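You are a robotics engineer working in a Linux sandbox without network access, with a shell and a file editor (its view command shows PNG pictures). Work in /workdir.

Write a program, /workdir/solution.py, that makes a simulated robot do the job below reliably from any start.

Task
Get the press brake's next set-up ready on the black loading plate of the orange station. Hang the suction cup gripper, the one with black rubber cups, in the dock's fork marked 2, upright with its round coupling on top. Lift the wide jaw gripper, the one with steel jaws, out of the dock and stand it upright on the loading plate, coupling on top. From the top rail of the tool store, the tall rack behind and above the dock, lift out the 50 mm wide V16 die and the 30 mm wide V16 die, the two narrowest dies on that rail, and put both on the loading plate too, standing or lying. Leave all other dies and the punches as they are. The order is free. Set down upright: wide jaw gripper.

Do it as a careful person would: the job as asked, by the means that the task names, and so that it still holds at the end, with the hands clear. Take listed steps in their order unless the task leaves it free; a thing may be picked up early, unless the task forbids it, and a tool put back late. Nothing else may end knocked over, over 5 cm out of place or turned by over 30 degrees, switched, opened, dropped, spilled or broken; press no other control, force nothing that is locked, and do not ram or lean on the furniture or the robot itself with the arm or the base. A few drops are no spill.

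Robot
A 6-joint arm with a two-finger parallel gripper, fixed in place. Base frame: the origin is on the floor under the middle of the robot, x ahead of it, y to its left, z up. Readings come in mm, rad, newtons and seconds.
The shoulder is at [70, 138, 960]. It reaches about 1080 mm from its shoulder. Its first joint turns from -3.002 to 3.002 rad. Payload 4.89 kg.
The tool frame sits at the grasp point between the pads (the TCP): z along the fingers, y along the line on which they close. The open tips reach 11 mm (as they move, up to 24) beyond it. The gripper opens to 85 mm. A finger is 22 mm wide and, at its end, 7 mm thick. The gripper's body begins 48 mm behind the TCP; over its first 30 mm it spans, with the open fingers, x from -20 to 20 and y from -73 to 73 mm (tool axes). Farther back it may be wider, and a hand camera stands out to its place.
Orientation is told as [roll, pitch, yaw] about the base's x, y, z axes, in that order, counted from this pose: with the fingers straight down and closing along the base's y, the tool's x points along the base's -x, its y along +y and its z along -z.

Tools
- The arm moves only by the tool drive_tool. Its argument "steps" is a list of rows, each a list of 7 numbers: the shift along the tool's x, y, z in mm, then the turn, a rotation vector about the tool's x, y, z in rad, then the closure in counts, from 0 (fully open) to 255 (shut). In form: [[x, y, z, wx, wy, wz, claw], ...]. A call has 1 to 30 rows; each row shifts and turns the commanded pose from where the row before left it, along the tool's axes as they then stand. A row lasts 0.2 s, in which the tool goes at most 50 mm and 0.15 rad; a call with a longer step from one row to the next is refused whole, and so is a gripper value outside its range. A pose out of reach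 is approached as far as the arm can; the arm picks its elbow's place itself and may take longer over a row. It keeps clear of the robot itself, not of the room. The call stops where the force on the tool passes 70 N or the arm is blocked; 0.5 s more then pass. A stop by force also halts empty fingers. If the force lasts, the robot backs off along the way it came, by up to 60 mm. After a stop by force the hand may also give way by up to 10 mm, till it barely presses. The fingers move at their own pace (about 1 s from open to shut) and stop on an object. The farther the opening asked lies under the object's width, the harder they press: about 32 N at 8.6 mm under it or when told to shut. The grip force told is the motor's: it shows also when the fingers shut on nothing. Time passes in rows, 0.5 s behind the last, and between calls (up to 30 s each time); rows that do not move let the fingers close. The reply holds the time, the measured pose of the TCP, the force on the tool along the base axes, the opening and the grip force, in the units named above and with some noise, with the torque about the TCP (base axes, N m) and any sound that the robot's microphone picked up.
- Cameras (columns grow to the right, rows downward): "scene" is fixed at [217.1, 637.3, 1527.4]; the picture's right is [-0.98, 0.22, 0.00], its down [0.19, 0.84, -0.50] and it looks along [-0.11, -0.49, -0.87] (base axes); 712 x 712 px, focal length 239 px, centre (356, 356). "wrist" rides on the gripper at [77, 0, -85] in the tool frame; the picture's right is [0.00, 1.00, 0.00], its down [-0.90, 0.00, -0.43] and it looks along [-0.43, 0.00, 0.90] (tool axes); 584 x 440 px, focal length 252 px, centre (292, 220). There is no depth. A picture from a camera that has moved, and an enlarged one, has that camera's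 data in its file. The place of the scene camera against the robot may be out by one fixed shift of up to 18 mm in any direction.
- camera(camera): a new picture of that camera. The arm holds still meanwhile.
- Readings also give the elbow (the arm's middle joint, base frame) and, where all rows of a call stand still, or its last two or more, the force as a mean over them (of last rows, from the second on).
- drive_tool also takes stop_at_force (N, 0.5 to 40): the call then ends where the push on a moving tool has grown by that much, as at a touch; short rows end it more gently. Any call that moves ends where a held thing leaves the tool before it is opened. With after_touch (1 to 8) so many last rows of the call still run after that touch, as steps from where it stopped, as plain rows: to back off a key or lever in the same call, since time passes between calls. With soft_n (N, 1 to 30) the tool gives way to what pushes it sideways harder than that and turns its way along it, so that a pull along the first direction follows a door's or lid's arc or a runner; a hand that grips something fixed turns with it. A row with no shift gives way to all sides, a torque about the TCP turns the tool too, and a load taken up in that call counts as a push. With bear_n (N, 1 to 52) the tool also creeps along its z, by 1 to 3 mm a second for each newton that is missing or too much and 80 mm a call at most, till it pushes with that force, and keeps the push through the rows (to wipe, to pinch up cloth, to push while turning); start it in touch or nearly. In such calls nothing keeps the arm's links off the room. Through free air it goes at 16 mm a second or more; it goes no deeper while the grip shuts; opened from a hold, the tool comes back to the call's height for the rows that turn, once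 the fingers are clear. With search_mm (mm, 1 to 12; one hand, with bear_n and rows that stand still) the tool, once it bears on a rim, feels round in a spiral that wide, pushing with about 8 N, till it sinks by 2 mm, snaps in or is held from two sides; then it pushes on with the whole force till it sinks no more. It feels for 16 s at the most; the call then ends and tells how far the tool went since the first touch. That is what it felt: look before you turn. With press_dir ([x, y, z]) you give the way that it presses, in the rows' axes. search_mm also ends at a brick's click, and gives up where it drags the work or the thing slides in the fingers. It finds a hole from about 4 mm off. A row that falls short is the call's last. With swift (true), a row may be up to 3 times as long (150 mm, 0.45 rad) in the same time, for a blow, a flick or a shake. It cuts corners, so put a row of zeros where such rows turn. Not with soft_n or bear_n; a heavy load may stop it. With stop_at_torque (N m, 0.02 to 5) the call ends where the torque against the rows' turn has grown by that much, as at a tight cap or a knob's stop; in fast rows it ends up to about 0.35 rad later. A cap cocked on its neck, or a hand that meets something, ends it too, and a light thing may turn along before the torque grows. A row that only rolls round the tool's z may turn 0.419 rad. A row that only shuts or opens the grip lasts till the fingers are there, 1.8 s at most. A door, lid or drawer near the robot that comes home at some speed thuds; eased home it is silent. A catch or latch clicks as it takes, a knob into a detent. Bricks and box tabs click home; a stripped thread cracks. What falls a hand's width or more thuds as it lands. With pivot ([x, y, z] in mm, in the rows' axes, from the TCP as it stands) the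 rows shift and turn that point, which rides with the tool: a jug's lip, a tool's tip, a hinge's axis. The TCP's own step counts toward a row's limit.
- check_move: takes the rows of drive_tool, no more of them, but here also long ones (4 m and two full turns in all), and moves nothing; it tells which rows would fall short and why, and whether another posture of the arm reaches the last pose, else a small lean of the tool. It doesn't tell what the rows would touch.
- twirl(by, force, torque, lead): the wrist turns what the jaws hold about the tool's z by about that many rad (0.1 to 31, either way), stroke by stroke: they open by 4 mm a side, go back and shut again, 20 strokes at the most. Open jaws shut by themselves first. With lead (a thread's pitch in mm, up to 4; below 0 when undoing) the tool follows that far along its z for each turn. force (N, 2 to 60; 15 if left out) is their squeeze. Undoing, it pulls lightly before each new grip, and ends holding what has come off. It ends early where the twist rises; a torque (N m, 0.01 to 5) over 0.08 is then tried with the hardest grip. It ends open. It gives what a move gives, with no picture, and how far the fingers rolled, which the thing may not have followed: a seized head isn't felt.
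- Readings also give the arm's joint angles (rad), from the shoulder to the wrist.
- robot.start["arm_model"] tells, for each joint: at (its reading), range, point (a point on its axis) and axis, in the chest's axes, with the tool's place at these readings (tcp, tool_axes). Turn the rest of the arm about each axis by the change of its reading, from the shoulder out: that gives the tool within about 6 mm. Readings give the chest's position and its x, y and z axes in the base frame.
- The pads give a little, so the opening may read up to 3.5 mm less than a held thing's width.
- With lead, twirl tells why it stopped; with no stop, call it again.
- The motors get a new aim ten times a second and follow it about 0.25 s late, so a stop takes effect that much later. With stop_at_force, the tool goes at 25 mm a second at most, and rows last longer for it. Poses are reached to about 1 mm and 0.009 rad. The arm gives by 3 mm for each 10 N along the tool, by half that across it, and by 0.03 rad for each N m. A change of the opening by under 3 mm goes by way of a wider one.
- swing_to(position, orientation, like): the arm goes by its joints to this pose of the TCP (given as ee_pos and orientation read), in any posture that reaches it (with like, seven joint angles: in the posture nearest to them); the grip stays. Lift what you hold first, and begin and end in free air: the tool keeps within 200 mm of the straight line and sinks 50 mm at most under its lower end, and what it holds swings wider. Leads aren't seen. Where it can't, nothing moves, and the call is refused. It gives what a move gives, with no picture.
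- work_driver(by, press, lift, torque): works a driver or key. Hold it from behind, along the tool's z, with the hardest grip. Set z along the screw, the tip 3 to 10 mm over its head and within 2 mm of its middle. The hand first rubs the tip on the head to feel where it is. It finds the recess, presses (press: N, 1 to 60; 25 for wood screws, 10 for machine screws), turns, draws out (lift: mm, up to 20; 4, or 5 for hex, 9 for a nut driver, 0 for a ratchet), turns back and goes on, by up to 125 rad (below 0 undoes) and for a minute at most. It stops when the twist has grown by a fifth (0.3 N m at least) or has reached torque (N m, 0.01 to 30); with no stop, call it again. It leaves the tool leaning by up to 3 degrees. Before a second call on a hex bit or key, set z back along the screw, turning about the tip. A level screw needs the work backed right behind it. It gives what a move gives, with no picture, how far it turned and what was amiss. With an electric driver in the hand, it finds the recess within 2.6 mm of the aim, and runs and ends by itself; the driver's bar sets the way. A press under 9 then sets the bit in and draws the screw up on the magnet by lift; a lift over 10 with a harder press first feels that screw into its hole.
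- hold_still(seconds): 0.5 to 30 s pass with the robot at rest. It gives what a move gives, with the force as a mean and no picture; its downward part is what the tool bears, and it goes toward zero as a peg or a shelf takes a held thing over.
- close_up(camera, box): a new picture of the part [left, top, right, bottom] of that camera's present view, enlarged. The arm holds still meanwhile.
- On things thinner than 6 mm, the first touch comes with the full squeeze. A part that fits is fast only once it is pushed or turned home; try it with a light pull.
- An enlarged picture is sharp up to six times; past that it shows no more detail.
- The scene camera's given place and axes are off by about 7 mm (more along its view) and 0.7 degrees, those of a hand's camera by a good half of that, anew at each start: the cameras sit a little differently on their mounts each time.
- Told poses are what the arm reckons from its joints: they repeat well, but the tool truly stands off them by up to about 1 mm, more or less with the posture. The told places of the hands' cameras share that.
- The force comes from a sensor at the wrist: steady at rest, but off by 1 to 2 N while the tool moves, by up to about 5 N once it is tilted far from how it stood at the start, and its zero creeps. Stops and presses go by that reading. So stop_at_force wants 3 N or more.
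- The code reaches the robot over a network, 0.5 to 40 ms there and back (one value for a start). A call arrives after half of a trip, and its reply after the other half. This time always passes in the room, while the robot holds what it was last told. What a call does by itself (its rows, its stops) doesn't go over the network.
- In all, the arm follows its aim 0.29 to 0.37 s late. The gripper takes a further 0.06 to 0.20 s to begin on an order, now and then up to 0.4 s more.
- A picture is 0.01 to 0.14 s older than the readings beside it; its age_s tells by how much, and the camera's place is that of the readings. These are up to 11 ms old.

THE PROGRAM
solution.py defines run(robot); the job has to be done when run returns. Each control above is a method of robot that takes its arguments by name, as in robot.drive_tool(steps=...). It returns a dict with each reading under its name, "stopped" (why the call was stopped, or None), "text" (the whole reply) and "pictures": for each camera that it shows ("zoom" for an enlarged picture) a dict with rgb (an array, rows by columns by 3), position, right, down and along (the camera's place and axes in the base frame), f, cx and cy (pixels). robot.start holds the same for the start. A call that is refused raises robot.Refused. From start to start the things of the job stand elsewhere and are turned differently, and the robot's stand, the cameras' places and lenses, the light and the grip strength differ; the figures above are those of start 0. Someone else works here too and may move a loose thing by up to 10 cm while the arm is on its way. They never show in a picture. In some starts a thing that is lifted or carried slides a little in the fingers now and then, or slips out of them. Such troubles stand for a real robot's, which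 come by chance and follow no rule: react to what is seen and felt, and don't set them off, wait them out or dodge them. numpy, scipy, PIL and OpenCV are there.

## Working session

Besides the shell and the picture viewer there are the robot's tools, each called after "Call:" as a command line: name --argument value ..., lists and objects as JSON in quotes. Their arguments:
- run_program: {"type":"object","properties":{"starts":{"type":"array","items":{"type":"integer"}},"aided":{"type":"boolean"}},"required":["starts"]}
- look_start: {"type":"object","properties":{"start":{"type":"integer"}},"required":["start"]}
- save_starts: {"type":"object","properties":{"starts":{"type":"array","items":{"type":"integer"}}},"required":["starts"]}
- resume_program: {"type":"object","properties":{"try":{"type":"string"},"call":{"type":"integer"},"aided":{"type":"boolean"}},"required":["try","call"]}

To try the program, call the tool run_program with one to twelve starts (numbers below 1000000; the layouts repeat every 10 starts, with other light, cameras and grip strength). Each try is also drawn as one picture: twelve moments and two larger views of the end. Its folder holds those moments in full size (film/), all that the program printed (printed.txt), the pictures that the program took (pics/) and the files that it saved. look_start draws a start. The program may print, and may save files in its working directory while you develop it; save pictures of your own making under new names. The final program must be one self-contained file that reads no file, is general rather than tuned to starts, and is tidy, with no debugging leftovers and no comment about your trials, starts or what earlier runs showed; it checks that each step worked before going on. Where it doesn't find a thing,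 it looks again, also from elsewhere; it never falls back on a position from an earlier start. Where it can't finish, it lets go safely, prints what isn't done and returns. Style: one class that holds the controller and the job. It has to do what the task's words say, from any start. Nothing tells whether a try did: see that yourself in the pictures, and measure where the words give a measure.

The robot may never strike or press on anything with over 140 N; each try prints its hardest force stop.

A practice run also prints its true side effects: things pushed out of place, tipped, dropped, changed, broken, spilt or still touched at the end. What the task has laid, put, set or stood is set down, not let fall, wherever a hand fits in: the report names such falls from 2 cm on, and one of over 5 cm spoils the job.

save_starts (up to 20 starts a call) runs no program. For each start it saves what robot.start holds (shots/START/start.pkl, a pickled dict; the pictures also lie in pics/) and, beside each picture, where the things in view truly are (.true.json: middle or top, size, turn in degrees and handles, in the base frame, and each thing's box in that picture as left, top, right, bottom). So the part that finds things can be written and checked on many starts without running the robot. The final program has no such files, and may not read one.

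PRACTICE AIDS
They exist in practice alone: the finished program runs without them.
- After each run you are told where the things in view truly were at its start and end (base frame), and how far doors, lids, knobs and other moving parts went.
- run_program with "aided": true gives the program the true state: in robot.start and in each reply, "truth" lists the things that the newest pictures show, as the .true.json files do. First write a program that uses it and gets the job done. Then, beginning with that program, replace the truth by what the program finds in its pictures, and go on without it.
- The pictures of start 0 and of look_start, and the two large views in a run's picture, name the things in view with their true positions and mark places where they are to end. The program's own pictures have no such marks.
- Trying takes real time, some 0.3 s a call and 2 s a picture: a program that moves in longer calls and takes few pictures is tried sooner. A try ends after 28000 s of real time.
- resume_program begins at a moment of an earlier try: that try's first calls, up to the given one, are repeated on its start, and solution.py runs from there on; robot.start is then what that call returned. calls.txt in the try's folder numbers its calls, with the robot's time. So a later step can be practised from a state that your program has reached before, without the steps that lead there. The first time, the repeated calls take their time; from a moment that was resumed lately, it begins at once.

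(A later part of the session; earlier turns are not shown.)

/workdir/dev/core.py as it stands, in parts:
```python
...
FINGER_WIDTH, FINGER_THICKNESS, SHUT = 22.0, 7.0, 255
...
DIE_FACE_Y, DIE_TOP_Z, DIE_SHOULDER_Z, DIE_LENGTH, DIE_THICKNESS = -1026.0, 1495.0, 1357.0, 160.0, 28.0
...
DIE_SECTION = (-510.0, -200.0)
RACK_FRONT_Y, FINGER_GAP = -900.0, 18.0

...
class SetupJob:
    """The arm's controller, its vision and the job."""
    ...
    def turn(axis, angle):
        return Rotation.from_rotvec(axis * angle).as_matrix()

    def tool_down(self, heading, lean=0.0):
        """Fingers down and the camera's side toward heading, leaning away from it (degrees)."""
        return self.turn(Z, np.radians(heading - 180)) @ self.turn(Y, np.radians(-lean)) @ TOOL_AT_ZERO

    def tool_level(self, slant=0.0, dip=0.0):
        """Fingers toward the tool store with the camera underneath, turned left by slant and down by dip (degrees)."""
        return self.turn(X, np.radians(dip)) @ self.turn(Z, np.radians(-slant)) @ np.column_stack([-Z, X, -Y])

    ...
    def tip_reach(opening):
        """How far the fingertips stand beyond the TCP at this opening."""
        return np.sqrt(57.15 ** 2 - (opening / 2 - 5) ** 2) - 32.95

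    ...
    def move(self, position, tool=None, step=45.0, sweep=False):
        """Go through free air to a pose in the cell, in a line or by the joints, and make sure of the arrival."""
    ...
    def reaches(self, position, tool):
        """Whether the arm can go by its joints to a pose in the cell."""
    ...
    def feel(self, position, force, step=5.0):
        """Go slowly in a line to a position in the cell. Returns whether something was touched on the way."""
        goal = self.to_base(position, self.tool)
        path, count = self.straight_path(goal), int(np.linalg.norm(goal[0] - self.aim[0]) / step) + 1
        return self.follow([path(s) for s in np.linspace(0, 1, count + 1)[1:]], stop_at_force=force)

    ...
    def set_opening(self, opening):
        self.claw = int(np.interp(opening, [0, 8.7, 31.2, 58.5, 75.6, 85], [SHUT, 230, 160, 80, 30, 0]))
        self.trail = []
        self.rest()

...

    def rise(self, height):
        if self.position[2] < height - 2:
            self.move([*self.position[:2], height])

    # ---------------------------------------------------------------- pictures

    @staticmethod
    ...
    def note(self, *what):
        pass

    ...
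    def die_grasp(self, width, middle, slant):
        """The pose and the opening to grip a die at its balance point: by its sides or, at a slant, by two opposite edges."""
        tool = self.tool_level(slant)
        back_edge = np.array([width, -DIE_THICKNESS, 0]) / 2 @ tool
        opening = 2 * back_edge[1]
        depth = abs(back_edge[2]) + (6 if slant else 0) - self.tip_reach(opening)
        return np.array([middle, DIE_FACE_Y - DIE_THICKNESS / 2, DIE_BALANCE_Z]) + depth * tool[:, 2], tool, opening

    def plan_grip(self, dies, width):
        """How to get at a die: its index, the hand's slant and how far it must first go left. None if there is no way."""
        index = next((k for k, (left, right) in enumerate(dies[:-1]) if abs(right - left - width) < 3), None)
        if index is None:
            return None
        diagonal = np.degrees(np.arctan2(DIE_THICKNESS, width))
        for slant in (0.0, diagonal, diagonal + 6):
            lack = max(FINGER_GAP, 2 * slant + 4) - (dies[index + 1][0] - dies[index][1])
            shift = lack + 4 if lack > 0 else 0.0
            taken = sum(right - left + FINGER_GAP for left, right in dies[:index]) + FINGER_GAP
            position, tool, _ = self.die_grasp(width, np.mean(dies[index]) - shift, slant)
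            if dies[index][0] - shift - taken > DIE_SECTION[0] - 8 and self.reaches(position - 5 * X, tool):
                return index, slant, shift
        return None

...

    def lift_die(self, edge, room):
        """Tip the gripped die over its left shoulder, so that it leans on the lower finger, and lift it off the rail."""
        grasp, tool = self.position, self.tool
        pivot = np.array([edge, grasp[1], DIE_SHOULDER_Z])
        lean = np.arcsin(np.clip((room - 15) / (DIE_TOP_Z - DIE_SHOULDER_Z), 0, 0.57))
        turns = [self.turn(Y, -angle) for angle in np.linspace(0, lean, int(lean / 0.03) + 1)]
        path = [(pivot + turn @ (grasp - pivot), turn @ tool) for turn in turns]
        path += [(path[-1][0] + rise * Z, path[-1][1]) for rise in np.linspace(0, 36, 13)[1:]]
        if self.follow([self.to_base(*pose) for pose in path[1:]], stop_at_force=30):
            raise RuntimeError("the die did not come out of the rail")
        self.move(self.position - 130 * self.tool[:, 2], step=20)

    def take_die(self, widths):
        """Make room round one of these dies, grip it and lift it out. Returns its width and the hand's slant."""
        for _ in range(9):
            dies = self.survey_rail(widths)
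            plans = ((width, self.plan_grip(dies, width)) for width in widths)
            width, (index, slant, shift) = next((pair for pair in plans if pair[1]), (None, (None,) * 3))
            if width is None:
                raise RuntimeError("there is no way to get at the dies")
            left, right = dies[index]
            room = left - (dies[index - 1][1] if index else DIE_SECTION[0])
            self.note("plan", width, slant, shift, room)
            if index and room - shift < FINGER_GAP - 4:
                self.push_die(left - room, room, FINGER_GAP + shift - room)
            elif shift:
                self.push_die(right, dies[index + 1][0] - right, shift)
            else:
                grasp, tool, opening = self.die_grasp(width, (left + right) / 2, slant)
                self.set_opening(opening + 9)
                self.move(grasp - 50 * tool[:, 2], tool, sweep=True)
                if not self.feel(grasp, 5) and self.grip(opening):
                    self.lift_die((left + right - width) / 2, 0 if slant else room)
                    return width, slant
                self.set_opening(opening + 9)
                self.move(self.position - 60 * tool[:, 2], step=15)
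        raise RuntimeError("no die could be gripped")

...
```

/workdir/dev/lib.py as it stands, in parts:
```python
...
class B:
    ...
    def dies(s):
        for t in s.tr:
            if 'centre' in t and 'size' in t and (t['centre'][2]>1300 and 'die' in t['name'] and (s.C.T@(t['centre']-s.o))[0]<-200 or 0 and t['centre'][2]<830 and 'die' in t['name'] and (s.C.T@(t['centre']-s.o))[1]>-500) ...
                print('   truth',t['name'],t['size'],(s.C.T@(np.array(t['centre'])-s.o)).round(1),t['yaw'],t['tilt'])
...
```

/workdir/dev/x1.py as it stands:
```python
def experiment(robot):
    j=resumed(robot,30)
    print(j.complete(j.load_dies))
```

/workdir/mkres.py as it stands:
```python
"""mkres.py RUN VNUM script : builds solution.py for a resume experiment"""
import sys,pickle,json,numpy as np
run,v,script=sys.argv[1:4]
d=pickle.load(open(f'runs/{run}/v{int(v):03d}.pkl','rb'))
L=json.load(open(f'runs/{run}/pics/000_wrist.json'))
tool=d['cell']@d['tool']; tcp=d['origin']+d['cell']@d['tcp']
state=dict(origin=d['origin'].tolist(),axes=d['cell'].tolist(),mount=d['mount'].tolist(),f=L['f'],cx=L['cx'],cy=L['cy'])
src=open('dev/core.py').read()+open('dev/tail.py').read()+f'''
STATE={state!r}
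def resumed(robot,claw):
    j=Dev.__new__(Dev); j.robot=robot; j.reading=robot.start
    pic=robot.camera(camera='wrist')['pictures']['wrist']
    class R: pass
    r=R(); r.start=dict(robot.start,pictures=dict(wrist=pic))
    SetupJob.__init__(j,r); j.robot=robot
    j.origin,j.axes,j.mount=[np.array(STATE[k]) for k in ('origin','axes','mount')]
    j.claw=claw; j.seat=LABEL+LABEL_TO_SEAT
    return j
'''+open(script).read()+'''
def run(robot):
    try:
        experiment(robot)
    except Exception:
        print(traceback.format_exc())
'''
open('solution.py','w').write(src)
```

```bash
cd /workdir; python3 - <<'E'
s=open('dev/core.py').read()
a=s.index("    def plan_grip(self"); b=s.index("    def lift_die(self")
s=s[:a]+'''    def plan_grip(self, dies, widths):
        """How to get at one of these dies: its index and width, the hand's slant and how far the die must first go left."""
        for width in widths:
            index = next((k for k, (left, right) in enumerate(dies[:-1]) if abs(right - left - width) < 3), None)
            if index is None:
                continue
            diagonal = np.degrees(np.arctan2(DIE_THICKNESS, width))
            for slant in (0.0, diagonal, diagonal + 3, diagonal + 6):
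                lack = max(FINGER_GAP, 2 * slant) - (dies[index + 1][0] - dies[index][1])
                shift = lack + 4 if lack > 0 else 0.0
                taken = sum(right - left + LEAST_GAP for left, right in dies[:index]) + LEAST_GAP
                position, tool, _ = self.die_grasp(width, np.mean(dies[index]) - shift, slant)
                if dies[index][0] - shift - taken > DIE_SECTION[0] and self.reaches(position - 5 * X, tool):
                    return index, width, slant, shift
        raise RuntimeError("there is no way to get at the dies")

    def push_die(self, edge, gap, distance):
        """Push a die to the left by its right edge. A close neighbour is first rocked back a little, which bares that edge."""
        low = DIE_SHOULDER_Z + 38
        height = low if gap > LEAST_GAP else low + 32
        for slant in (0, 24, 30, 36, 42, 48, 54):
            tool = self.tool_level(slant, 8)
            if slant >= 30 and gap > FINGER_GAP:
                opening, corner, depth = 0.0, -FINGER_THICKNESS, 7.0
            else:
                opening = 45.0 if slant else 76.0
                corner, depth = opening / 2, 11 - FINGER_THICKNESS * np.sin(np.radians(slant))
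            tip = tool @ [0, corner, self.tip_reach(opening)]
            start = np.array([edge + 3.5, DIE_FACE_Y, height]) - tip
            inside = start - depth * Y
            end = np.array([inside[0] - min(distance, 35) - 6, inside[1], low - tip[2]])
            if self.reaches(end - 5 * X, tool):
                break
        else:
            raise RuntimeError("the die is out of reach")
        self.note("push", edge, gap, distance, slant)
        self.set_opening(opening)
        self.move(start + 16 * Y - 45 * tool[:, 2], tool, sweep=True)
        self.move(start + 16 * Y, step=20)
        for position in (inside, inside - min(12, distance) * X, end):
            if self.feel(position, 35, step=1.0):
                break
        self.feel(self.position + 5 * X, 20, step=2)
        self.feel(self.position + 20 * Y, 20)
        self.move(self.position - 50 * tool[:, 2], step=20)

'''+s[b:]
s=s.replace('''            plans = ((width, self.plan_grip(dies, width)) for width in widths)
            width, (index, slant, shift) = next((pair for pair in plans if pair[1]), (None, (None,) * 3))
            if width is None:
                raise RuntimeError("there is no way to get at the dies")
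''','''            index, width, slant, shift = self.plan_grip(dies, widths)
''')
s=s.replace("if index and room - shift < FINGER_GAP - 4:","if index and room - shift < LEAST_GAP:")
s=s.replace("RACK_FRONT_Y, FINGER_GAP = -900.0, 18.0","RACK_FRONT_Y, FINGER_GAP, LEAST_GAP = -900.0, 18.0, 13.0")
s=s.replace("        for _ in range(9):\n            dies = self.survey_rail","        for _ in range(10):\n            dies = self.survey_rail")
open('dev/core.py','w').write(s)
E
python3 mkres.py 037_start55 18 dev/x1.py
```

```text
(no output)
```

Call:
resume_program --try "037_start55" --call 88

```text
start 55: the program ran to its end; ended at 448 s after 163 calls; force stops 0; side effects: none; picture: runs/040_start55/film.png
truly, at the start (base frame, mm): suction cup gripper middle [766.0, -258.0, 867.0], turned 123.0 degrees; second gripper fork top [8.0, -549.0, 668.0], turned 135.0 degrees; wide jaw gripper middle [115.0, -655.0, 735.0], turned 135.0 degrees; black loading plate top [714.0, -276.0, 800.0], turned 135.0 degrees
truly, at the end (base frame, mm): suction cup gripper middle [8.0, -550.0, 735.0], turned 63.0 degrees; wide jaw gripper middle [115.0, -655.0, 735.0], turned 135.0 degrees; black loading plate top [714.0, -276.0, 800.0], turned 135.0 degrees; vee-sixteen die middle [657.0, -257.0, 814.0], turned 135.0 degrees; vee-sixteen die middle [730.0, -327.0, 814.0], turned 137.0 degrees; thickness feeler arm middle [854.0, -266.0, 808.0], turned to -0.0 degrees (shut 0.0, open 40.0)
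truly, parts that move: thickness feeler arm turns from 0 (shut) to 40 (open) degrees: -0 at the start, -0 to -0 on the way, -0 at the end; tool lift slides from 0 (shut) to 420 (open) mm: -0 at the start, -0 to -0 on the way, -0 at the end
Trouble: a move was stopped (out of reach).
Traceback (most recent call last):
  File "solution.py", line 882, in complete
    if step():
       ~~~~^^
  File "solution.py", line 846, in load_dies
    self.bring_die(missing)
    ~~~~~~~~~~~~~~^^^^^^^^^
  File "solution.py", line 817, in bring_die
    self.lay_die(width)
    ~~~~~~~~~~~~^^^^^^^
  File "solution.py", line 803, in lay_die
    self.rise(CLEAR_Z)
    ~~~~~~~~~^^^^^^^^^
  File "solution.py", line 236, in rise
    self.move([*self.position[:2], height])
    ~~~~~~~~~^^^^^^^^^^^^^^^^^^^^^^^^^^^^^^
  File "solution.py", line 190, in move
    raise RuntimeError(f"a move was stopped ({self.reading['stopped'] or 'out of reach'})")
RuntimeError: a move was stopped (out of reach)

During handling of the above exception, another exception occurred:

Traceback (most recent call last):
  File "solution.py", line 973, in run
    experiment(robot)
    ~~~~~~~~~~^^^^^^^
  File "solution.py", line 969, in experiment
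    print(j.complete(j.load_dies))
          ~~~~~~~~~~^^^^^^^^^^^^^
  File "solution.py", line 886, in complete
    self.recover()
    ~~~~~~~~~~~~^^
  File "solution.py", line 874, in recover
    self.rise(CLEAR_Z)
    ~~~~~~~~~^^^^^^^^^
  File "solution.py", line 236, in rise
    self.move([*self.position[:2], height])
    ~~~~~~~~~^^^^^^^^^^^^^^^^^^^^^^^^^^^^^^
  File "solution.py", line 190, in move
    raise RuntimeError(f"a move was stopped ({self.reading['stopped'] or 'out of reach'})")
RuntimeError: a move was stopped (out of reach)
```

```bash
cd /workdir; grep -v "view_from\|lying\|survey_rail\|push_die\|  pic\|rack_hub" runs/040_start55/log.txt | cut -c1-200 | head -70
```

```text
 154.4 move/rise                                  [ -23.9  -18.6 1049.3] e [ 0.1 -0.  -0.7] F [-0.4 -0.1 -0.1] T [-0.   -0.07 -0.02] w 75.2 0.1  
    dies [[-431.0, -400.9], [-380.5, -330.5], [-327.5, -199.0]]
    plan 50.0 29.25 59.5 20.38
    push -400.88 20.38 57.12 36
    dies [[-462.2, -432.2], [-380.0, -330.2], [-327.5, -199.6]]
    plan 50.0 29.25 59.75 52.25
    push -432.25 52.25 25.5 42
    dies [[-486.6, -457.2], [-380.2, -330.5], [-327.8, -199.9]]
    plan 50.0 29.25 59.75 77.0
    push -330.5 2.75 59.75 24
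    dies [[-487.0, -457.6], [-415.8, -366.0], [-327.8, -199.6]]
    plan 50.0 29.25 24.25 41.88
    push -366.0 38.25 24.25 30
    dies [[-486.5, -457.2], [-439.1, -389.5], [-327.5, -200.8]]
    plan 50.0 29.25 0.0 18.12
 290.6 rest/set_opening/take_die                  [-384.5 -901.2 1459. ] e [ 0.5 -1.2 -1. ] F [-0.1  1.1  0.4] T [ 0.19 -0.09  0.16] w 65.9 0.1  
 292.8 move/take_die                              [-383.3 -986.4 1418. ] e [ 0.2 -1.4 -1. ] F [-0.6  1.6  0.4] T [ 0.19 -0.09  0.29] w 65.9 0.1  
 295.5 feel/take_die/bring_die                    [ -407.6 -1030.4  1418.5] e [ 0.3 -1.8 -0.5] F [-0.7  1.7  0. ] T [ 0.18 -0.05  0.29] w 65.9 0.1  
 297.2 rest/set_opening/grip                      [ -408.5 -1029.1  1418.6] e [-0.6 -0.5 -0.4] F [-2.7  3.3  0.5] T [ 0.21 -0.11  0.22] w 57.2 40.6  
 301.2 lift_die/take_die/bring_die                [ -408.3 -1030.3  1454.4] e [ 0.1 -1.1 -0.2] F [ -0.5   1.6 -15. ] T [ 0.37 -0.19  0.26] w 57.2 39.4  
 304.1 move/lift_die                              [-344.2 -918.  1453.9] e [ 0.6 -1.1 -0.5] F [ -0.9   1.8 -14.9] T [ 0.37 -0.21  0.3 ] w 57.2 40.4  
 310.0 move/bring_die                             [-290.  -840.5 1429.4] e [-0.  -0.5 -0.6] F [ -0.8   1.8 -14.3] T [ 0.47 -0.04  0.19] w 57.2 40.3  
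 314.9 move/bring_die                             [-250.6 -681.9 1298.6] e [-0.6 -1.9 -1.4] F [ -0.8   0.5 -15.4] T [ 0.16 -0.15  0.1 ] w 57.2 40.2  
 316.2 rest/move/bring_die                        [-250.7 -681.9 1298.7] e [-0.7 -1.9 -1.3] F [ -0.8   0.5 -15.6] T [ 0.15 -0.15  0.1 ] w 57.2 40.0  
 317.9 move/bring_die                             [-249.9 -679.7 1299.7] e [ 0.1  0.3 -0.3] F [ -0.2   0.6 -15.4] T [ 0.13 -0.11  0.04] w 57.2 40.0  
 326.1 move/bring_die                             [ -49.9  -65.8 1097.6] e [-1.9  0.2 -2.4] F [  0.4   0.6 -14.5] T [-0.13  0.35 -0.03] w 57.2 40.1  
 327.4 rest/move/bring_die                        [ -49.9  -65.8 1097.7] e [-1.9  0.2 -2.3] F [ -0.4   0.5 -14.1] T [-0.11  0.3  -0.01] w 57.2 40.0  
 329.1 move/bring_die                             [ -48.1  -66.  1100.1] e [-0.1 -0.   0.1] F [ -0.7   0.8 -14.5] T [-0.16  0.23 -0.06] w 57.2 40.2  
 335.4 move/bring_die                             [ -48.   -30.3 1000.2] e [ 0.  -0.3  0.2] F [  0.1  -0.8 -15.5] T [ 0.13 -0.06 -0.03] w 57.2 40.0  
 338.1 move/bring_die                             [-48.2 -30.1 910.4] e [-0.2 -0.1  0.4] F [  0.1  -0.  -15.6] T [ 0.01 -0.04  0.01] w 57.2 39.9  
 348.6 feel/lay_die/bring_die                     [-48.7 -30.7 832.1] e [0. 0. 0.] F [  0.4  -0.1 -12.6] T [ 0.25 -0.02 -0.07] w 57.2 39.9 stopped in row 16: the force on the tool changed by as much a
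    die down [-48.74 -30.69 832.09]
 350.1 rest/set_opening/lay_die                   [-48.9 -30.8 832.2] e [-0.1 -0.1  0.1] F [-0.3 -0.4  0.1] T [ 0.07 -0.07 -0.02] w 67.6 0.0  
 352.4 move/lay_die                               [-36.4 -30.4 880.1] e [-0.2  0.4 -0.5] F [-0.5 -0.4 -0.7] T [ 0.05 -0.06 -0.03] w 67.6 0.1  
 354.7 move/rise                                  [ -36.1  -29.4 1049.9] e [ 0.4  1.1 -0.1] F [-0.  -0.1 -0.9] T [ 0.01  0.03 -0.02] w 67.6 0.0  
 356.4 rest/set_opening/lay_die                   [ -36.1  -29.4 1049.9] e [ 0.4  1.1 -0.1] F [ 0.1 -0.4 -0.5] T [ 0.04  0.04 -0.04] w 85.1 0.2  
 368.7 move/rise                                  [ -23.6  -17.9 1050.5] e [0.4 0.6 0.5] F [-0.6 -0.4 -0.3] T [ 0.04 -0.11 -0.01] w 85.1 0.0  
    dies [[-486.8, -457.4], [-327.5, -199.0]]
    plan 30.0 43.03 0.0 23.25
 383.6 rest/set_opening/take_die                  [-383.5 -899.4 1460.6] e [1.5 0.6 0.6] F [-0.4  1.7  0.4] T [ 0.19 -0.08  0.25] w 50.4 0.1  
 385.8 move/take_die                              [-426.1 -991.6 1419.5] e [0.9 0.1 0.5] F [-0.5  1.2  0.2] T [ 0.15 -0.06  0.25] w 50.4 0.1  
 388.5 feel/take_die/bring_die                    [ -460.2 -1028.3  1419.8] e [ 0.9 -0.   0.8] F [-0.8  1.8  0.2] T [ 0.17 -0.04  0.33] w 50.4 0.0  
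 390.2 rest/set_opening/grip                      [ -460.  -1027.8  1420.3] e [1.1 0.4 1.3] F [-2.5  3.4  0.1] T [ 0.19 -0.06  0.24] w 40.9 41.3  
 393.3 lift_die/take_die/bring_die                [ -458.3 -1028.6  1457.4] e [ 1.7 -0.7  1.1] F [-0.7  1.6 -9.4] T [ 0.24 -0.14  0.3 ] w 40.9 40.3  
 396.2 move/lift_die                              [-368.7 -933.5 1457.5] e [0.9 0.1 0.1] F [-1.   1.6 -9.2] T [ 0.25 -0.17  0.33] w 40.9 40.9  
 402.3 move/bring_die                             [-289.2 -839.8 1429.5] e [ 0.8  0.2 -0.5] F [-1.1  1.3 -8.6] T [ 0.35 -0.06  0.23] w 40.9 40.8  
 406.2 move/bring_die                             [-249.1 -679.8 1299.4] e [ 0.9  0.2 -0.6] F [-0.3  0.6 -9. ] T [ 0.14 -0.1   0.05] w 40.9 40.7  
 415.0 move/bring_die                             [  52.8  -66.6 1096.4] e [-0.2 -0.6 -3.6] F [ 0.2  0.6 -7.8] T [-0.13  0.33 -0.04] w 40.9 40.3  
 416.3 rest/move/bring_die                        [  52.8  -66.7 1096.5] e [-0.2 -0.7 -3.5] F [-0.3  0.6 -8.1] T [-0.13  0.27 -0.03] w 40.9 40.6  
 418.0 move/bring_die                             [  53.1  -66.6 1100. ] e [ 0.1 -0.6 -0. ] F [-0.1  1.2 -8.5] T [-0.18  0.22 -0.1 ] w 40.9 41.1  
 424.7 move/bring_die                             [  53.   -30.  1000.8] e [0.  0.  0.8] F [ 0.2 -0.6 -9.6] T [ 0.09 -0.05 -0.04] w 40.9 40.8  
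 427.5 move/bring_die                             [ 52.7 -30.3 910.6] e [-0.3 -0.3  0.6] F [-0.3 -0.3 -9.3] T [ 0.05 -0.12  0.  ] w 40.9 40.4  
 437.5 feel/lay_die/bring_die                     [ 51.7 -30.8 835. ] e [0. 0. 0.] F [-0.1 -0.4 -5.4] T [-0.01 -0.15  0.02] w 40.9 41.3 stopped in row 14: the force on the tool changed by as much as w
    die down [ 51.74 -30.8  834.99]
 439.6 rest/set_opening/lay_die                   [ 51.4 -30.7 835. ] e [-0.4  0.1  0. ] F [-0.  -0.7 -0.2] T [ 0.11 -0.   -0.03] w 51.1 0.1  
 441.9 move/lay_die                               [ 70.  -31.  881.3] e [ 0.3 -0.2 -0.2] F [-0.4 -0.1 -0.6] T [ 0.01 -0.04 -0.01] w 51.1 0.0  
 443.8 move/rise                                  [  69.6  -30.5 1033.7] e [0. 0. 0.] F [ 0.1 -0.3 -0.6] T [ 0.06  0.03 -0.04] w 51.1 0.0  
 445.1 rest/recover/complete                      [  69.   -30.7 1033.4] e [-0.6 -0.1 -0.3] F [ 0.3  0.1 -0.7] T [ 0.01  0.05 -0.02] w 51.1 0.0  
 446.2 feel/recover/complete                      [  68.5  -31.6 1037.3] e [0. 0. 0.] F [-0.1  0.  -0.6] T [ 0.03  0.01 -0.02] w 51.1 0.0  
 447.5 move/rise                                  [  67.5  -31.  1043.2] e [0. 0. 0.] F [ 0.1 -0.6 -0.7] T [ 0.1   0.01 -0.06] w 51.1 0.2  
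```

View /workdir/runs/040_start55/film.png

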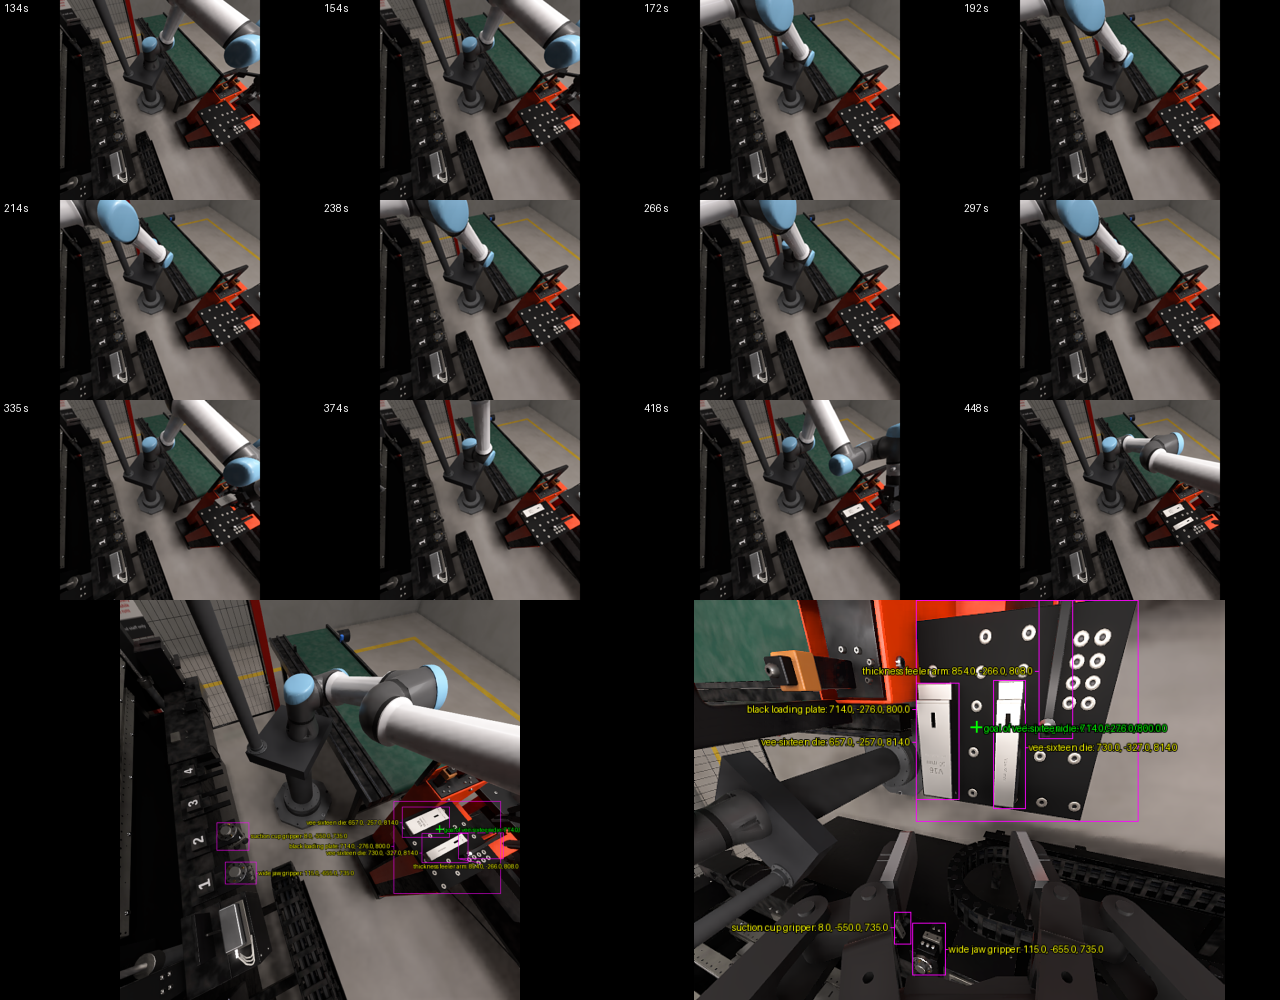

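```bash
cd /workdir; python3 - <<'E'
s=open('dev/core.py').read()
s=s.replace('''    def rise(self, height):
        if self.position[2] < height - 2:
            self.move([*self.position[:2], height])
''','''    def rise(self, height):
        """Go straight up to this height. Where the arm is too short for that, the hand turns upright on the way."""
        if self.position[2] < height - 2:
            position, tool = [*self.position[:2], height], self.tool
            self.move(position, tool if self.reaches(position, tool) else self.turn(np.cross(Z, tool[:, 2]), 1.0) @ tool)
''')
open('dev/core.py','w').write(s)
E
python3 - <<'E'
import sys; sys.path.insert(0,'/workdir/dev')
from core import *
j=SetupJob.__new__(SetupJob); T=j.turn(Y,.37)@j.tool_down(90); print((j.turn(np.cross(Z,T[:,2]),1.0)@T)[:,2])
E
cp dev/core.py dev/core_v3.py; cat dev/core.py dev/tail.py > solution.py
```

```text
[-0.00838447  0.         -0.99996485]
```

Call:
run_program --starts '[52,53,54,56,57,58,59,60,61,65]'

```text
start 52: the program ran to its end; ended at 420 s after 234 calls; force stops 0; side effects: none; picture: runs/041_start52/film.png
truly, at the start (base frame, mm): suction cup gripper middle [725.0, 314.0, 867.0], turned -163.0 degrees; second gripper fork top [394.0, -432.0, 668.0], turned 180.0 degrees; wide jaw gripper middle [545.0, -432.0, 735.0], turned -180.0 degrees; black loading plate top [700.0, 260.0, 800.0], turned 180.0 degrees; vee-sixteen die middle [345.0, -780.0, 1415.0], turned 180.0 degrees; vee-sixteen die middle [284.0, -780.0, 1415.0], turned 180.0 degrees
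truly, at the end (base frame, mm): suction cup gripper middle [395.0, -434.0, 735.0], turned 134.0 degrees; second gripper fork top [394.0, -432.0, 668.0], turned 180.0 degrees; wide jaw gripper middle [707.0, 338.0, 867.0], turned -91.0 degrees; black loading plate top [700.0, 260.0, 800.0], turned 180.0 degrees; vee-sixteen die middle [652.0, 234.0, 814.0], turned -180.0 degrees; vee-sixteen die middle [752.0, 233.0, 814.0], turned -180.0 degrees; thickness feeler arm middle [792.0, 366.0, 808.0], turned to -0.0 degrees (shut 0.0, open 40.0)
truly, parts that move: thickness feeler arm turns from 0 (shut) to 40 (open) degrees: -0 at the start, -0 to -0 on the way, -0 at the end; tool lift slides from 0 (shut) to 420 (open) mm: -0 at the start, -0 to -0 on the way, -0 at the end
The set-up is ready.

start 53: the program ran to its end; ended at 340 s after 165 calls; force stops 0; side effects: top die is still touched; picture: runs/041_start53/film.png
truly, at the start (base frame, mm): suction cup gripper middle [132.0, 542.0, 867.0], turned -132.0 degrees; second gripper fork top [372.0, -168.0, 668.0], turned -135.0 degrees; wide jaw gripper middle [479.0, -62.0, 735.0], turned -135.0 degrees
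truly, at the end (base frame, mm): suction cup gripper middle [373.0, -168.0, 735.0], turned 170.0 degrees; second gripper fork top [372.0, -168.0, 668.0], turned -135.0 degrees; wide jaw gripper middle [479.0, -62.0, 735.0], turned -135.0 degrees; black loading plate top [99.0, 537.0, 800.0], turned -135.0 degrees; vee-sixteen die middle [543.0, -494.0, 1435.0], turned -133.0 degrees; vee-sixteen die middle [151.0, 562.0, 814.0], turned -135.0 degrees; vee-sixteen die middle [638.0, -395.0, 1415.0], turned -135.0 degrees; gooseneck punch middle [428.0, -588.0, 1415.0], turned -135.0 degrees; vee-sixteen die middle [711.0, -322.0, 1415.0], turned -135.0 degrees; gooseneck punch middle [356.0, -661.0, 1415.0], turned -135.0 degrees; vee-twenty die middle [541.0, -491.0, 1151.0], turned -135.0 degrees; vee-twenty die middle [520.0, -513.0, 1151.0], turned -135.0 degrees; vee-twenty die middle [559.0, -473.0, 1151.0], turned -135.0 degrees; vee-twenty die middle [502.0, -530.0, 1151.0], turned -135.0 degrees; vee-twenty die middle [584.0, -449.0, 1151.0], turned -135.0 degrees; vee-twenty die middle [486.0, -547.0, 1151.0], turned -135.0 degrees
truly, parts that move: thickness feeler arm turns from 0 (shut) to 40 (open) degrees: -0 at the start, -0 to -0 on the way, -0 at the end; tool lift slides from 0 (shut) to 420 (open) mm: -0 at the start, -0 to -0 on the way, -0 at the end
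Trouble: a move was stopped (out of reach).
Stopped: there is no safe place to let go of what is held.
Not done: the 30 mm and 50 mm dies on the plate; the wide jaw gripper upright on the plate.

start 54: the program ran to its end; ended at 458 s after 252 calls; force stops 0; side effects: none; picture: runs/041_start54/film.png
truly, at the start (base frame, mm): suction cup gripper middle [186.0, 746.0, 867.0], turned -139.0 degrees; second gripper fork top [549.0, 9.0, 668.0], turned -135.0 degrees; wide jaw gripper middle [655.0, 115.0, 735.0], turned -135.0 degrees; black loading plate top [276.0, 714.0, 800.0], turned -135.0 degrees; vee-sixteen die middle [760.0, -272.0, 1415.0], turned -135.0 degrees; vee-sixteen die middle [717.0, -315.0, 1415.0], turned -135.0 degrees; vee-twenty die middle [761.0, -272.0, 1151.0], turned -135.0 degrees; vee-twenty die middle [816.0, -217.0, 1151.0], turned -135.0 degrees; vee-twenty die middle [888.0, -144.0, 1151.0], turned -135.0 degrees; vee-twenty die middle [663.0, -370.0, 1151.0], turned -135.0 degrees; tool lift middle [491.0, -410.0, 1129.0], slid to -0.0 (shut 0.0, open 420.0); vee-twenty die middle [818.0, -215.0, 892.0], turned -135.0 degrees; vee-sixteen die middle [615.0, -418.0, 1151.0], turned -135.0 degrees; vee-twenty die middle [890.0, -142.0, 892.0], turned -135.0 degrees
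truly, at the end (base frame, mm): suction cup gripper middle [549.0, 9.0, 735.0], turned 157.0 degrees; wide jaw gripper middle [225.0, 776.0, 867.0], turned -50.0 degrees; black loading plate top [276.0, 714.0, 800.0], turned -135.0 degrees; vee-sixteen die middle [261.0, 662.0, 814.0], turned -135.0 degrees; vee-sixteen die middle [331.0, 735.0, 814.0], turned -135.0 degrees; thickness feeler arm middle [266.0, 854.0, 808.0], turned to -0.0 degrees (shut 0.0, open 40.0)
truly, parts that move: tool lift slides from 0 (shut) to 420 (open) mm: -0 at the start, -0 to -0 on the way, -0 at the end; thickness feeler arm turns from 0 (shut) to 40 (open) degrees: -0 at the start, -0 to -0 on the way, -0 at the end
Trouble: the held gripper met something on its way down.
The set-up is ready.

start 56: the program ran to its end; ended at 511 s after 289 calls; force stops 0; side effects: none; picture: runs/041_start56/film.png
truly, at the start (base frame, mm): suction cup gripper middle [303.0, 754.0, 867.0], turned -20.0 degrees; second gripper fork top [584.0, -27.0, 668.0], turned -135.0 degrees; wide jaw gripper middle [691.0, 80.0, 735.0], turned -135.0 degrees; black loading plate top [311.0, 679.0, 800.0], turned -135.0 degrees; vee-sixteen die middle [795.0, -308.0, 1415.0], turned -135.0 degrees; vee-sixteen die middle [753.0, -351.0, 1415.0], turned -135.0 degrees
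truly, at the end (base frame, mm): suction cup gripper middle [584.0, -27.0, 735.0], turned -88.0 degrees; wide jaw gripper middle [257.0, 742.0, 867.0], turned -45.0 degrees; black loading plate top [311.0, 679.0, 800.0], turned -135.0 degrees; vee-sixteen die middle [295.0, 627.0, 814.0], turned -135.0 degrees; vee-sixteen die middle [365.0, 699.0, 814.0], turned -135.0 degrees; thickness feeler arm middle [301.0, 819.0, 808.0], turned to -0.0 degrees (shut 0.0, open 40.0)
truly, parts that move: thickness feeler arm turns from 0 (shut) to 40 (open) degrees: -0 at the start, -0 to -0 on the way, -0 at the end
Trouble: the held thing slipped out of the fingers.
The set-up is ready.

start 57: the program ran to its end; ended at 439 s after 243 calls; force stops 0; side effects: none; picture: runs/041_start57/film.png
truly, at the start (base frame, mm): suction cup gripper middle [244.0, 552.0, 867.0], turned 95.0 degrees; second gripper fork top [513.0, -98.0, 668.0], turned -135.0 degrees; wide jaw gripper middle [620.0, 9.0, 735.0], turned -135.0 degrees; black loading plate top [240.0, 608.0, 800.0], turned -135.0 degrees; vee-sixteen die middle [725.0, -379.0, 1415.0], turned -135.0 degrees
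truly, at the end (base frame, mm): suction cup gripper middle [514.0, -97.0, 735.0], turned 34.0 degrees; second gripper fork top [513.0, -98.0, 668.0], turned -135.0 degrees; wide jaw gripper middle [189.0, 669.0, 867.0], turned -44.0 degrees; black loading plate top [240.0, 608.0, 800.0], turned -135.0 degrees; vee-sixteen die middle [216.0, 563.0, 814.0], turned -135.0 degrees; vee-sixteen die middle [295.0, 627.0, 814.0], turned -135.0 degrees; thickness feeler arm middle [230.0, 748.0, 808.0], turned to -0.0 degrees (shut 0.0, open 40.0)
truly, parts that move: thickness feeler arm turns from 0 (shut) to 40 (open) degrees: -0 at the start, -0 to -0 on the way, -0 at the end; tool lift slides from 0 (shut) to 420 (open) mm: -0 at the start, -0 to -0 on the way, -0 at the end
The set-up is ready.

start 58: the program ran to its end; ended at 425 s after 244 calls; force stops 0; side effects: none; picture: runs/041_start58/film.png
truly, at the start (base frame, mm): suction cup gripper middle [223.0, 611.0, 867.0], turned 25.0 degrees; second gripper fork top [513.0, -98.0, 668.0], turned -135.0 degrees; wide jaw gripper middle [620.0, 9.0, 735.0], turned -135.0 degrees; black loading plate top [240.0, 608.0, 800.0], turned -135.0 degrees; vee-sixteen die middle [725.0, -379.0, 1415.0], turned -135.0 degrees; vee-sixteen die middle [682.0, -421.0, 1415.0], turned -135.0 degrees
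truly, at the end (base frame, mm): suction cup gripper middle [514.0, -98.0, 735.0], turned -33.0 degrees; wide jaw gripper middle [188.0, 669.0, 867.0], turned -43.0 degrees; black loading plate top [240.0, 608.0, 800.0], turned -135.0 degrees; vee-sixteen die middle [224.0, 557.0, 814.0], turned -135.0 degrees; vee-sixteen die middle [294.0, 629.0, 814.0], turned -135.0 degrees; thickness feeler arm middle [230.0, 748.0, 808.0], turned to -0.0 degrees (shut 0.0, open 40.0)
truly, parts that move: thickness feeler arm turns from 0 (shut) to 40 (open) degrees: -0 at the start, -0 to -0 on the way, -0 at the end
The set-up is ready.

start 59: the program ran to its end; ended at 494 s after 288 calls; force stops 0; side effects: none; picture: runs/041_start59/film.png
truly, at the start (base frame, mm): suction cup gripper middle [121.0, 667.0, 867.0], turned 140.0 degrees; second gripper fork top [443.0, -98.0, 668.0], turned -135.0 degrees; wide jaw gripper middle [549.0, 9.0, 735.0], turned -135.0 degrees; black loading plate top [170.0, 608.0, 800.0], turned -135.0 degrees; vee-sixteen die middle [654.0, -379.0, 1415.0], turned -135.0 degrees; vee-sixteen die middle [611.0, -421.0, 1415.0], turned -135.0 degrees
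truly, at the end (base frame, mm): wide jaw gripper middle [118.0, 668.0, 867.0], turned -45.0 degrees; black loading plate top [170.0, 608.0, 800.0], turned -135.0 degrees; vee-sixteen die middle [152.0, 557.0, 814.0], turned -135.0 degrees; vee-sixteen die middle [223.0, 628.0, 814.0], turned -135.0 degrees; thickness feeler arm middle [160.0, 748.0, 808.0], turned to -0.0 degrees (shut 0.0, open 40.0)
truly, parts that move: thickness feeler arm turns from 0 (shut) to 40 (open) degrees: -0 at the start, -0 to -0 on the way, -0 at the end
Trouble: the held thing slipped out of the fingers.
The set-up is ready.

start 60: the program ran to its end; ended at 450 s after 250 calls; force stops 0; side effects: none; picture: runs/041_start60/film.png
truly, at the start (base frame, mm): suction cup gripper middle [244.0, 607.0, 867.0], turned -162.0 degrees; second gripper fork top [443.0, -98.0, 668.0], turned -135.0 degrees; wide jaw gripper middle [549.0, 9.0, 735.0], turned -135.0 degrees; black loading plate top [170.0, 608.0, 800.0], turned -135.0 degrees; vee-sixteen die middle [654.0, -379.0, 1415.0], turned -135.0 degrees; vee-sixteen die middle [611.0, -421.0, 1415.0], turned -135.0 degrees
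truly, at the end (base frame, mm): suction cup gripper middle [442.0, -97.0, 735.0], turned 139.0 degrees; second gripper fork top [443.0, -98.0, 668.0], turned -135.0 degrees; wide jaw gripper middle [116.0, 668.0, 867.0], turned -45.0 degrees; black loading plate top [170.0, 608.0, 800.0], turned -135.0 degrees; vee-sixteen die middle [154.0, 556.0, 814.0], turned -134.0 degrees; vee-sixteen die middle [225.0, 627.0, 814.0], turned -134.0 degrees; thickness feeler arm middle [160.0, 748.0, 808.0], turned to -0.0 degrees (shut 0.0, open 40.0)
truly, parts that move: thickness feeler arm turns from 0 (shut) to 40 (open) degrees: -0 at the start, -0 to -0 on the way, -0 at the end
The set-up is ready.

start 61: the program ran to its end; ended at 418 s after 234 calls; force stops 0; side effects: none; picture: runs/041_start61/film.png
truly, at the start (base frame, mm): suction cup gripper middle [621.0, 264.0, 867.0], turned 177.0 degrees; second gripper fork top [244.0, -382.0, 668.0], turned 180.0 degrees; wide jaw gripper middle [395.0, -382.0, 735.0], turned -180.0 degrees; black loading plate top [550.0, 310.0, 800.0], turned 180.0 degrees; vee-sixteen die middle [195.0, -730.0, 1415.0], turned 180.0 degrees; vee-sixteen die middle [134.0, -730.0, 1415.0], turned 180.0 degrees; thickness feeler arm middle [642.0, 416.0, 808.0], turned to -0.0 degrees (shut 0.0, open 40.0)
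truly, at the end (base frame, mm): suction cup gripper middle [244.0, -385.0, 735.0], turned 117.0 degrees; second gripper fork top [244.0, -382.0, 668.0], turned 180.0 degrees; wide jaw gripper middle [557.0, 391.0, 867.0], turned -90.0 degrees; black loading plate top [550.0, 310.0, 800.0], turned 180.0 degrees; vee-sixteen die middle [503.0, 286.0, 814.0], turned -180.0 degrees; vee-sixteen die middle [603.0, 286.0, 814.0], turned -180.0 degrees; thickness feeler arm middle [642.0, 416.0, 808.0], turned to -0.0 degrees (shut 0.0, open 40.0)
truly, parts that move: thickness feeler arm turns from 0 (shut) to 40 (open) degrees: -0 at the start, -0 to -0 on the way, -0 at the end
The set-up is ready.

start 65: the program ran to its end; ended at 508 s after 308 calls; force stops 0; side effects: none; picture: runs/041_start65/film.png
truly, at the start (base frame, mm): suction cup gripper middle [766.0, -258.0, 867.0], turned 124.0 degrees; second gripper fork top [8.0, -549.0, 668.0], turned 135.0 degrees; wide jaw gripper middle [115.0, -655.0, 735.0], turned 135.0 degrees; black loading plate top [714.0, -276.0, 800.0], turned 135.0 degrees
truly, at the end (base frame, mm): suction cup gripper middle [8.0, -549.0, 735.0], turned 60.0 degrees; wide jaw gripper middle [776.0, -226.0, 867.0], turned -140.0 degrees; black loading plate top [714.0, -276.0, 800.0], turned 135.0 degrees; vee-sixteen die middle [656.0, -257.0, 814.0], turned 136.0 degrees; vee-sixteen die middle [731.0, -329.0, 814.0], turned 136.0 degrees; thickness feeler arm middle [854.0, -266.0, 808.0], turned to -0.0 degrees (shut 0.0, open 40.0)
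truly, parts that move: thickness feeler arm turns from 0 (shut) to 40 (open) degrees: -0 at the start, -0 to -0 on the way, -0 at the end; tool lift slides from 0 (shut) to 420 (open) mm: -0 at the start, -0 to -0 on the way, -0 at the end
The set-up is ready.
```

```bash
cd /workdir; tail -22 runs/041_start53/log.txt | cut -c1-210; echo; grep -n -B8 -A22 "set down \[.* [12][0-9]\.[0-9]*\]" runs/041_start54/log.txt | cut -c1-200 | head -60
```

```text
 243.2 feel/push_die/take_die                     [ -376.4 -1021.3  1429. ] e [1.  2.1 0.1] F [ 4.2 -0.1  3.4] T [ 0.27 -0.06  0.24] w 76.8 4.3  
 251.4 feel/push_die/take_die                     [ -390.8 -1022.9  1397.3] e [-0.5  0.5  0.4] F [ 4.4 -6.4  4.7] T [ 0.28 -0.09  0.04] w 76.4 1.8  
 252.6 feel/push_die/take_die                     [ -388.7 -1022.3  1397.2] e [-2.9  0.6 -0.1] F [-0.6 -6.2  2.5] T [ 0.3  -0.05 -0.03] w 76.0 0.1  
 254.2 feel/push_die/take_die                     [ -391.9 -1002.   1396.7] e [-3.1  0.3 -0.5] F [-0.2 -6.2  2.6] T [ 0.32 -0.05 -0.09] w 76.0 0.0  
 256.2 move/push_die                              [-394.5 -951.6 1403.7] e [-2.7  0.9  0. ] F [-0.3 -6.6  2.3] T [ 0.28 -0.06 -0.1 ] w 76.0 0.0  
 257.4 rest/move/push_die                         [-394.5 -951.7 1403.7] e [-2.6  0.8  0. ] F [-0.2 -6.5  2.3] T [ 0.28 -0.05 -0.1 ] w 76.0 0.1  
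 259.1 move/push_die                              [-392.3 -952.5 1403.5] e [-0.5 -0.  -0.2] F [-0.4 -6.4  2.7] T [ 0.33 -0.04 -0.07] w 76.0 0.1  
 260.9 move/survey_rail                           [-384.5 -899.9 1459.8] e [ 0.5  0.1 -0.2] F [-0.6 -6.8  2.4] T [ 0.14 -0.06 -0.06] w 76.0 0.1  
  pic 22 wrist 313
    dies [[-402.2, -352.4], [-328.0, -228.2], [-225.0, -199.0]]
    plan 50.0 0.0 0.0 107.75
 262.5 rest/set_opening/take_die                  [-384.5 -899.9 1459.8] e [ 0.5  0.1 -0.2] F [-0.3 -6.9  2.4] T [ 0.15 -0.05 -0.11] w 58.8 0.0  
 264.5 move/take_die                              [-377.8 -983.4 1418.9] e [-0.5  0.1 -0.1] F [-0.5 -6.4  2.8] T [ 0.22 -0.05 -0.04] w 58.8 0.0  
 267.3 feel/take_die/bring_die                    [ -378.1 -1033.2  1418.6] e [-0.8  0.2 -0.4] F [-0.6 -6.3  2.9] T [ 0.22 -0.04 -0.02] w 59.2 0.2  
 268.9 rest/set_opening/grip                      [ -377.6 -1033.1  1418.7] e [-0.3  0.3 -0.3] F [ 1.9 -8.1  3.2] T [ 0.2  -0.08 -0.07] w 50.0 44.4  
 277.5 lift_die/take_die/bring_die                [ -418.6 -1031.9  1457.5] e [-1.4  1.2 -0.3] F [ -0.   -6.5 -13. ] T [ 0.27 -0.04 -0.13] w 50.0 43.4  
 280.3 move/lift_die                              [-419.5 -900.6 1457.1] e [-0.8  1.3 -0.4] F [ -0.2  -6.6 -12.7] T [ 0.32 -0.05 -0.11] w 50.0 44.3  
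 284.4 move/bring_die                             [-290.5 -840.2 1429.7] e [-0.5 -0.2 -0.3] F [ -0.9  -6.7 -13.1] T [ 0.25 -0.05  0.  ] w 50.0 43.8  
 289.1 move/bring_die                             [-249.1 -681.  1298.8] e [ 0.9 -1.  -1.2] F [ -0.6  -4.  -14.2] T [ 0.5  -0.06 -0.01] w 50.0 44.1  
 294.5 move/bring_die                             [  34.5 -385.9 1182.5] e [0. 0. 0.] F [  2.3  -5.4 -15.8] T [0.51 0.31 0.25] w 50.0 43.4  
 295.7 rest/recover/complete                      [  34.5 -386.1 1182.6] e [-0.  -0.1  0.1] F [  2.1  -5.4 -16.1] T [0.49 0.26 0.25] w 50.0 43.5  
 340.4 let_go/recover/complete                    [ -418.6 -1030.2  1437. ] e [0. 0. 0.] F [-1.9 -6.4 -7.7] T [ 0.21 -0.09 -0.07] w 50.0 43.9 stopped in row 30: the force on the tool changed by as much as was a

214- 423.7 rest/move/take_from_dock                   [   9.  -130.2  976.5] e [ 2.  -0.2 -0.5] F [ -0.3   0.6 -11.2] T [-0.06 -0.06 -0.02] w 68.0 44.2  
215- 425.4 move/take_from_dock                        [   7.3 -129.4  977.4] e [0.3 0.6 0.4] F [ -0.5  -0.1 -10.7] T [ 0.03 -0.08 -0.02] w 68.0 44.1  
216- 428.8 move/stand_wide_jaw_gripper                [  8.6  80.  971.7] e [ 1.6  0.  -0.3] F [ -0.8   0.9 -10.7] T [-0.09 -0.16 -0.02] w 68.0 44.0  
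217-  pic 30 wrist 602
218-    coupling 0.8 [  8.62  81.01 968.68]
219-    held offset [ 0.  1. -3.]
220- 430.9 move/stand_wide_jaw_gripper                [  8.5  78.9 960.2] e [ 1.5 -0.1  0.2] F [ -0.6   0.8 -10.3] T [-0.09 -0.11 -0.02] w 68.0 44.1  
221- 432.1 feel/set_down/stand_wide_jaw_gripper       [  9.   79.2 954.8] e [0. 0. 0.] F [ -0.6   1.4 -11.4] T [-0.18 -0.11 -0.03] w 67.6 43.5 stopped in row 4: the force on the tool changed by as muc
222:    set down [ 1.97  0.24 29.78]
223- 433.4 rest/recover/complete                      [  8.9  79.2 954.6] e [-0.1 -0.1 -0.2] F [ -0.7   1.3 -11.2] T [-0.16 -0.12 -0.03] w 67.6 43.8  
224- 437.6 feel/let_go/recover                        [  8.8  79.2 925.8] e [0. 0. 0.] F [-1.3  0.7 -6.8] T [-0.03 -0.11  0.01] w 67.6 43.5 stopped in row 18: the force on the tool changed by as much 
225- 439.3 rest/set_opening/let_go                    [  8.3  78.9 925.6] e [-0.4 -0.3 -0.2] F [-0.2  0.8  0.2] T [-0.08 -0.02 -0.02] w 77.1 0.1  
226- 443.2 feel/recover/complete                      [   8.2   78.9 1005.8] e [-0.1  0.   0.2] F [-1.3  0.3 -0.2] T [-0.01 -0.18 -0.02] w 77.1 0.0  
227- 445.0 move/rise                                  [   8.3   79.2 1050. ] e [ 0.1  0.3 -0. ] F [-0.6  0.7 -0.8] T [-0.09 -0.08 -0.03] w 77.1 0.1  
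228- 446.5 rest/set_opening/recover                   [   8.3   79.2 1050. ] e [ 0.1  0.3 -0. ] F [-0.6  0.7 -0.3] T [-0.08 -0.08 -0.02] w 85.3 0.1  
229- 449.0 move/view_from                             [  14.   -17.6 1118.8] e [-0.9  0.1  0.3] F [-0.7  1.4  0.1] T [-0.18 -0.08  0.03] w 85.3 0.1  
230-  pic 31 wrist 318
231-    coupling 0.89 [  9.   78.4 922. ]
232- 451.7 move/view_from                             [  24.5  -70.4 1015.6] e [-0.7  0.1  1.1] F [-0.7  0.3  0. ] T [-0.03 -0.1  -0.02] w 85.3 0.0  
233-  pic 32 wrist 427
234-    lying 30.0 0.94 (array([ 55. , -31.5, 828. ]), 90)
235-    lying 50.0 0.95 (array([-47. , -28.5, 828. ]), 90)
236- 453.9 move/rise                                  [  23.3  -70.6 1050.2] e [-1.3 -0.1  0.2] F [-1.   0.6  0. ] T [-0.06 -0.14 -0.04] w 85.3 0.1  
237- 456.4 move/view_from                             [  13.8  -16.9 1118.6] e [-1.2  0.9  0.1] F [-0.6  1.1  0. ] T [-0.12 -0.09  0.02] w 85.3 0.1  
238-  pic 33 wrist 317
239-    coupling 0.88 [  9.   78.4 922. ]
240- 458.3 move/rise                                  [  12.7  -16.3 1150.5] e [-1.1  0.6  0.5] F [-0.1  1.5  0. ] T [-0.18  0.    0.  ] w 85.3 0.1  
```

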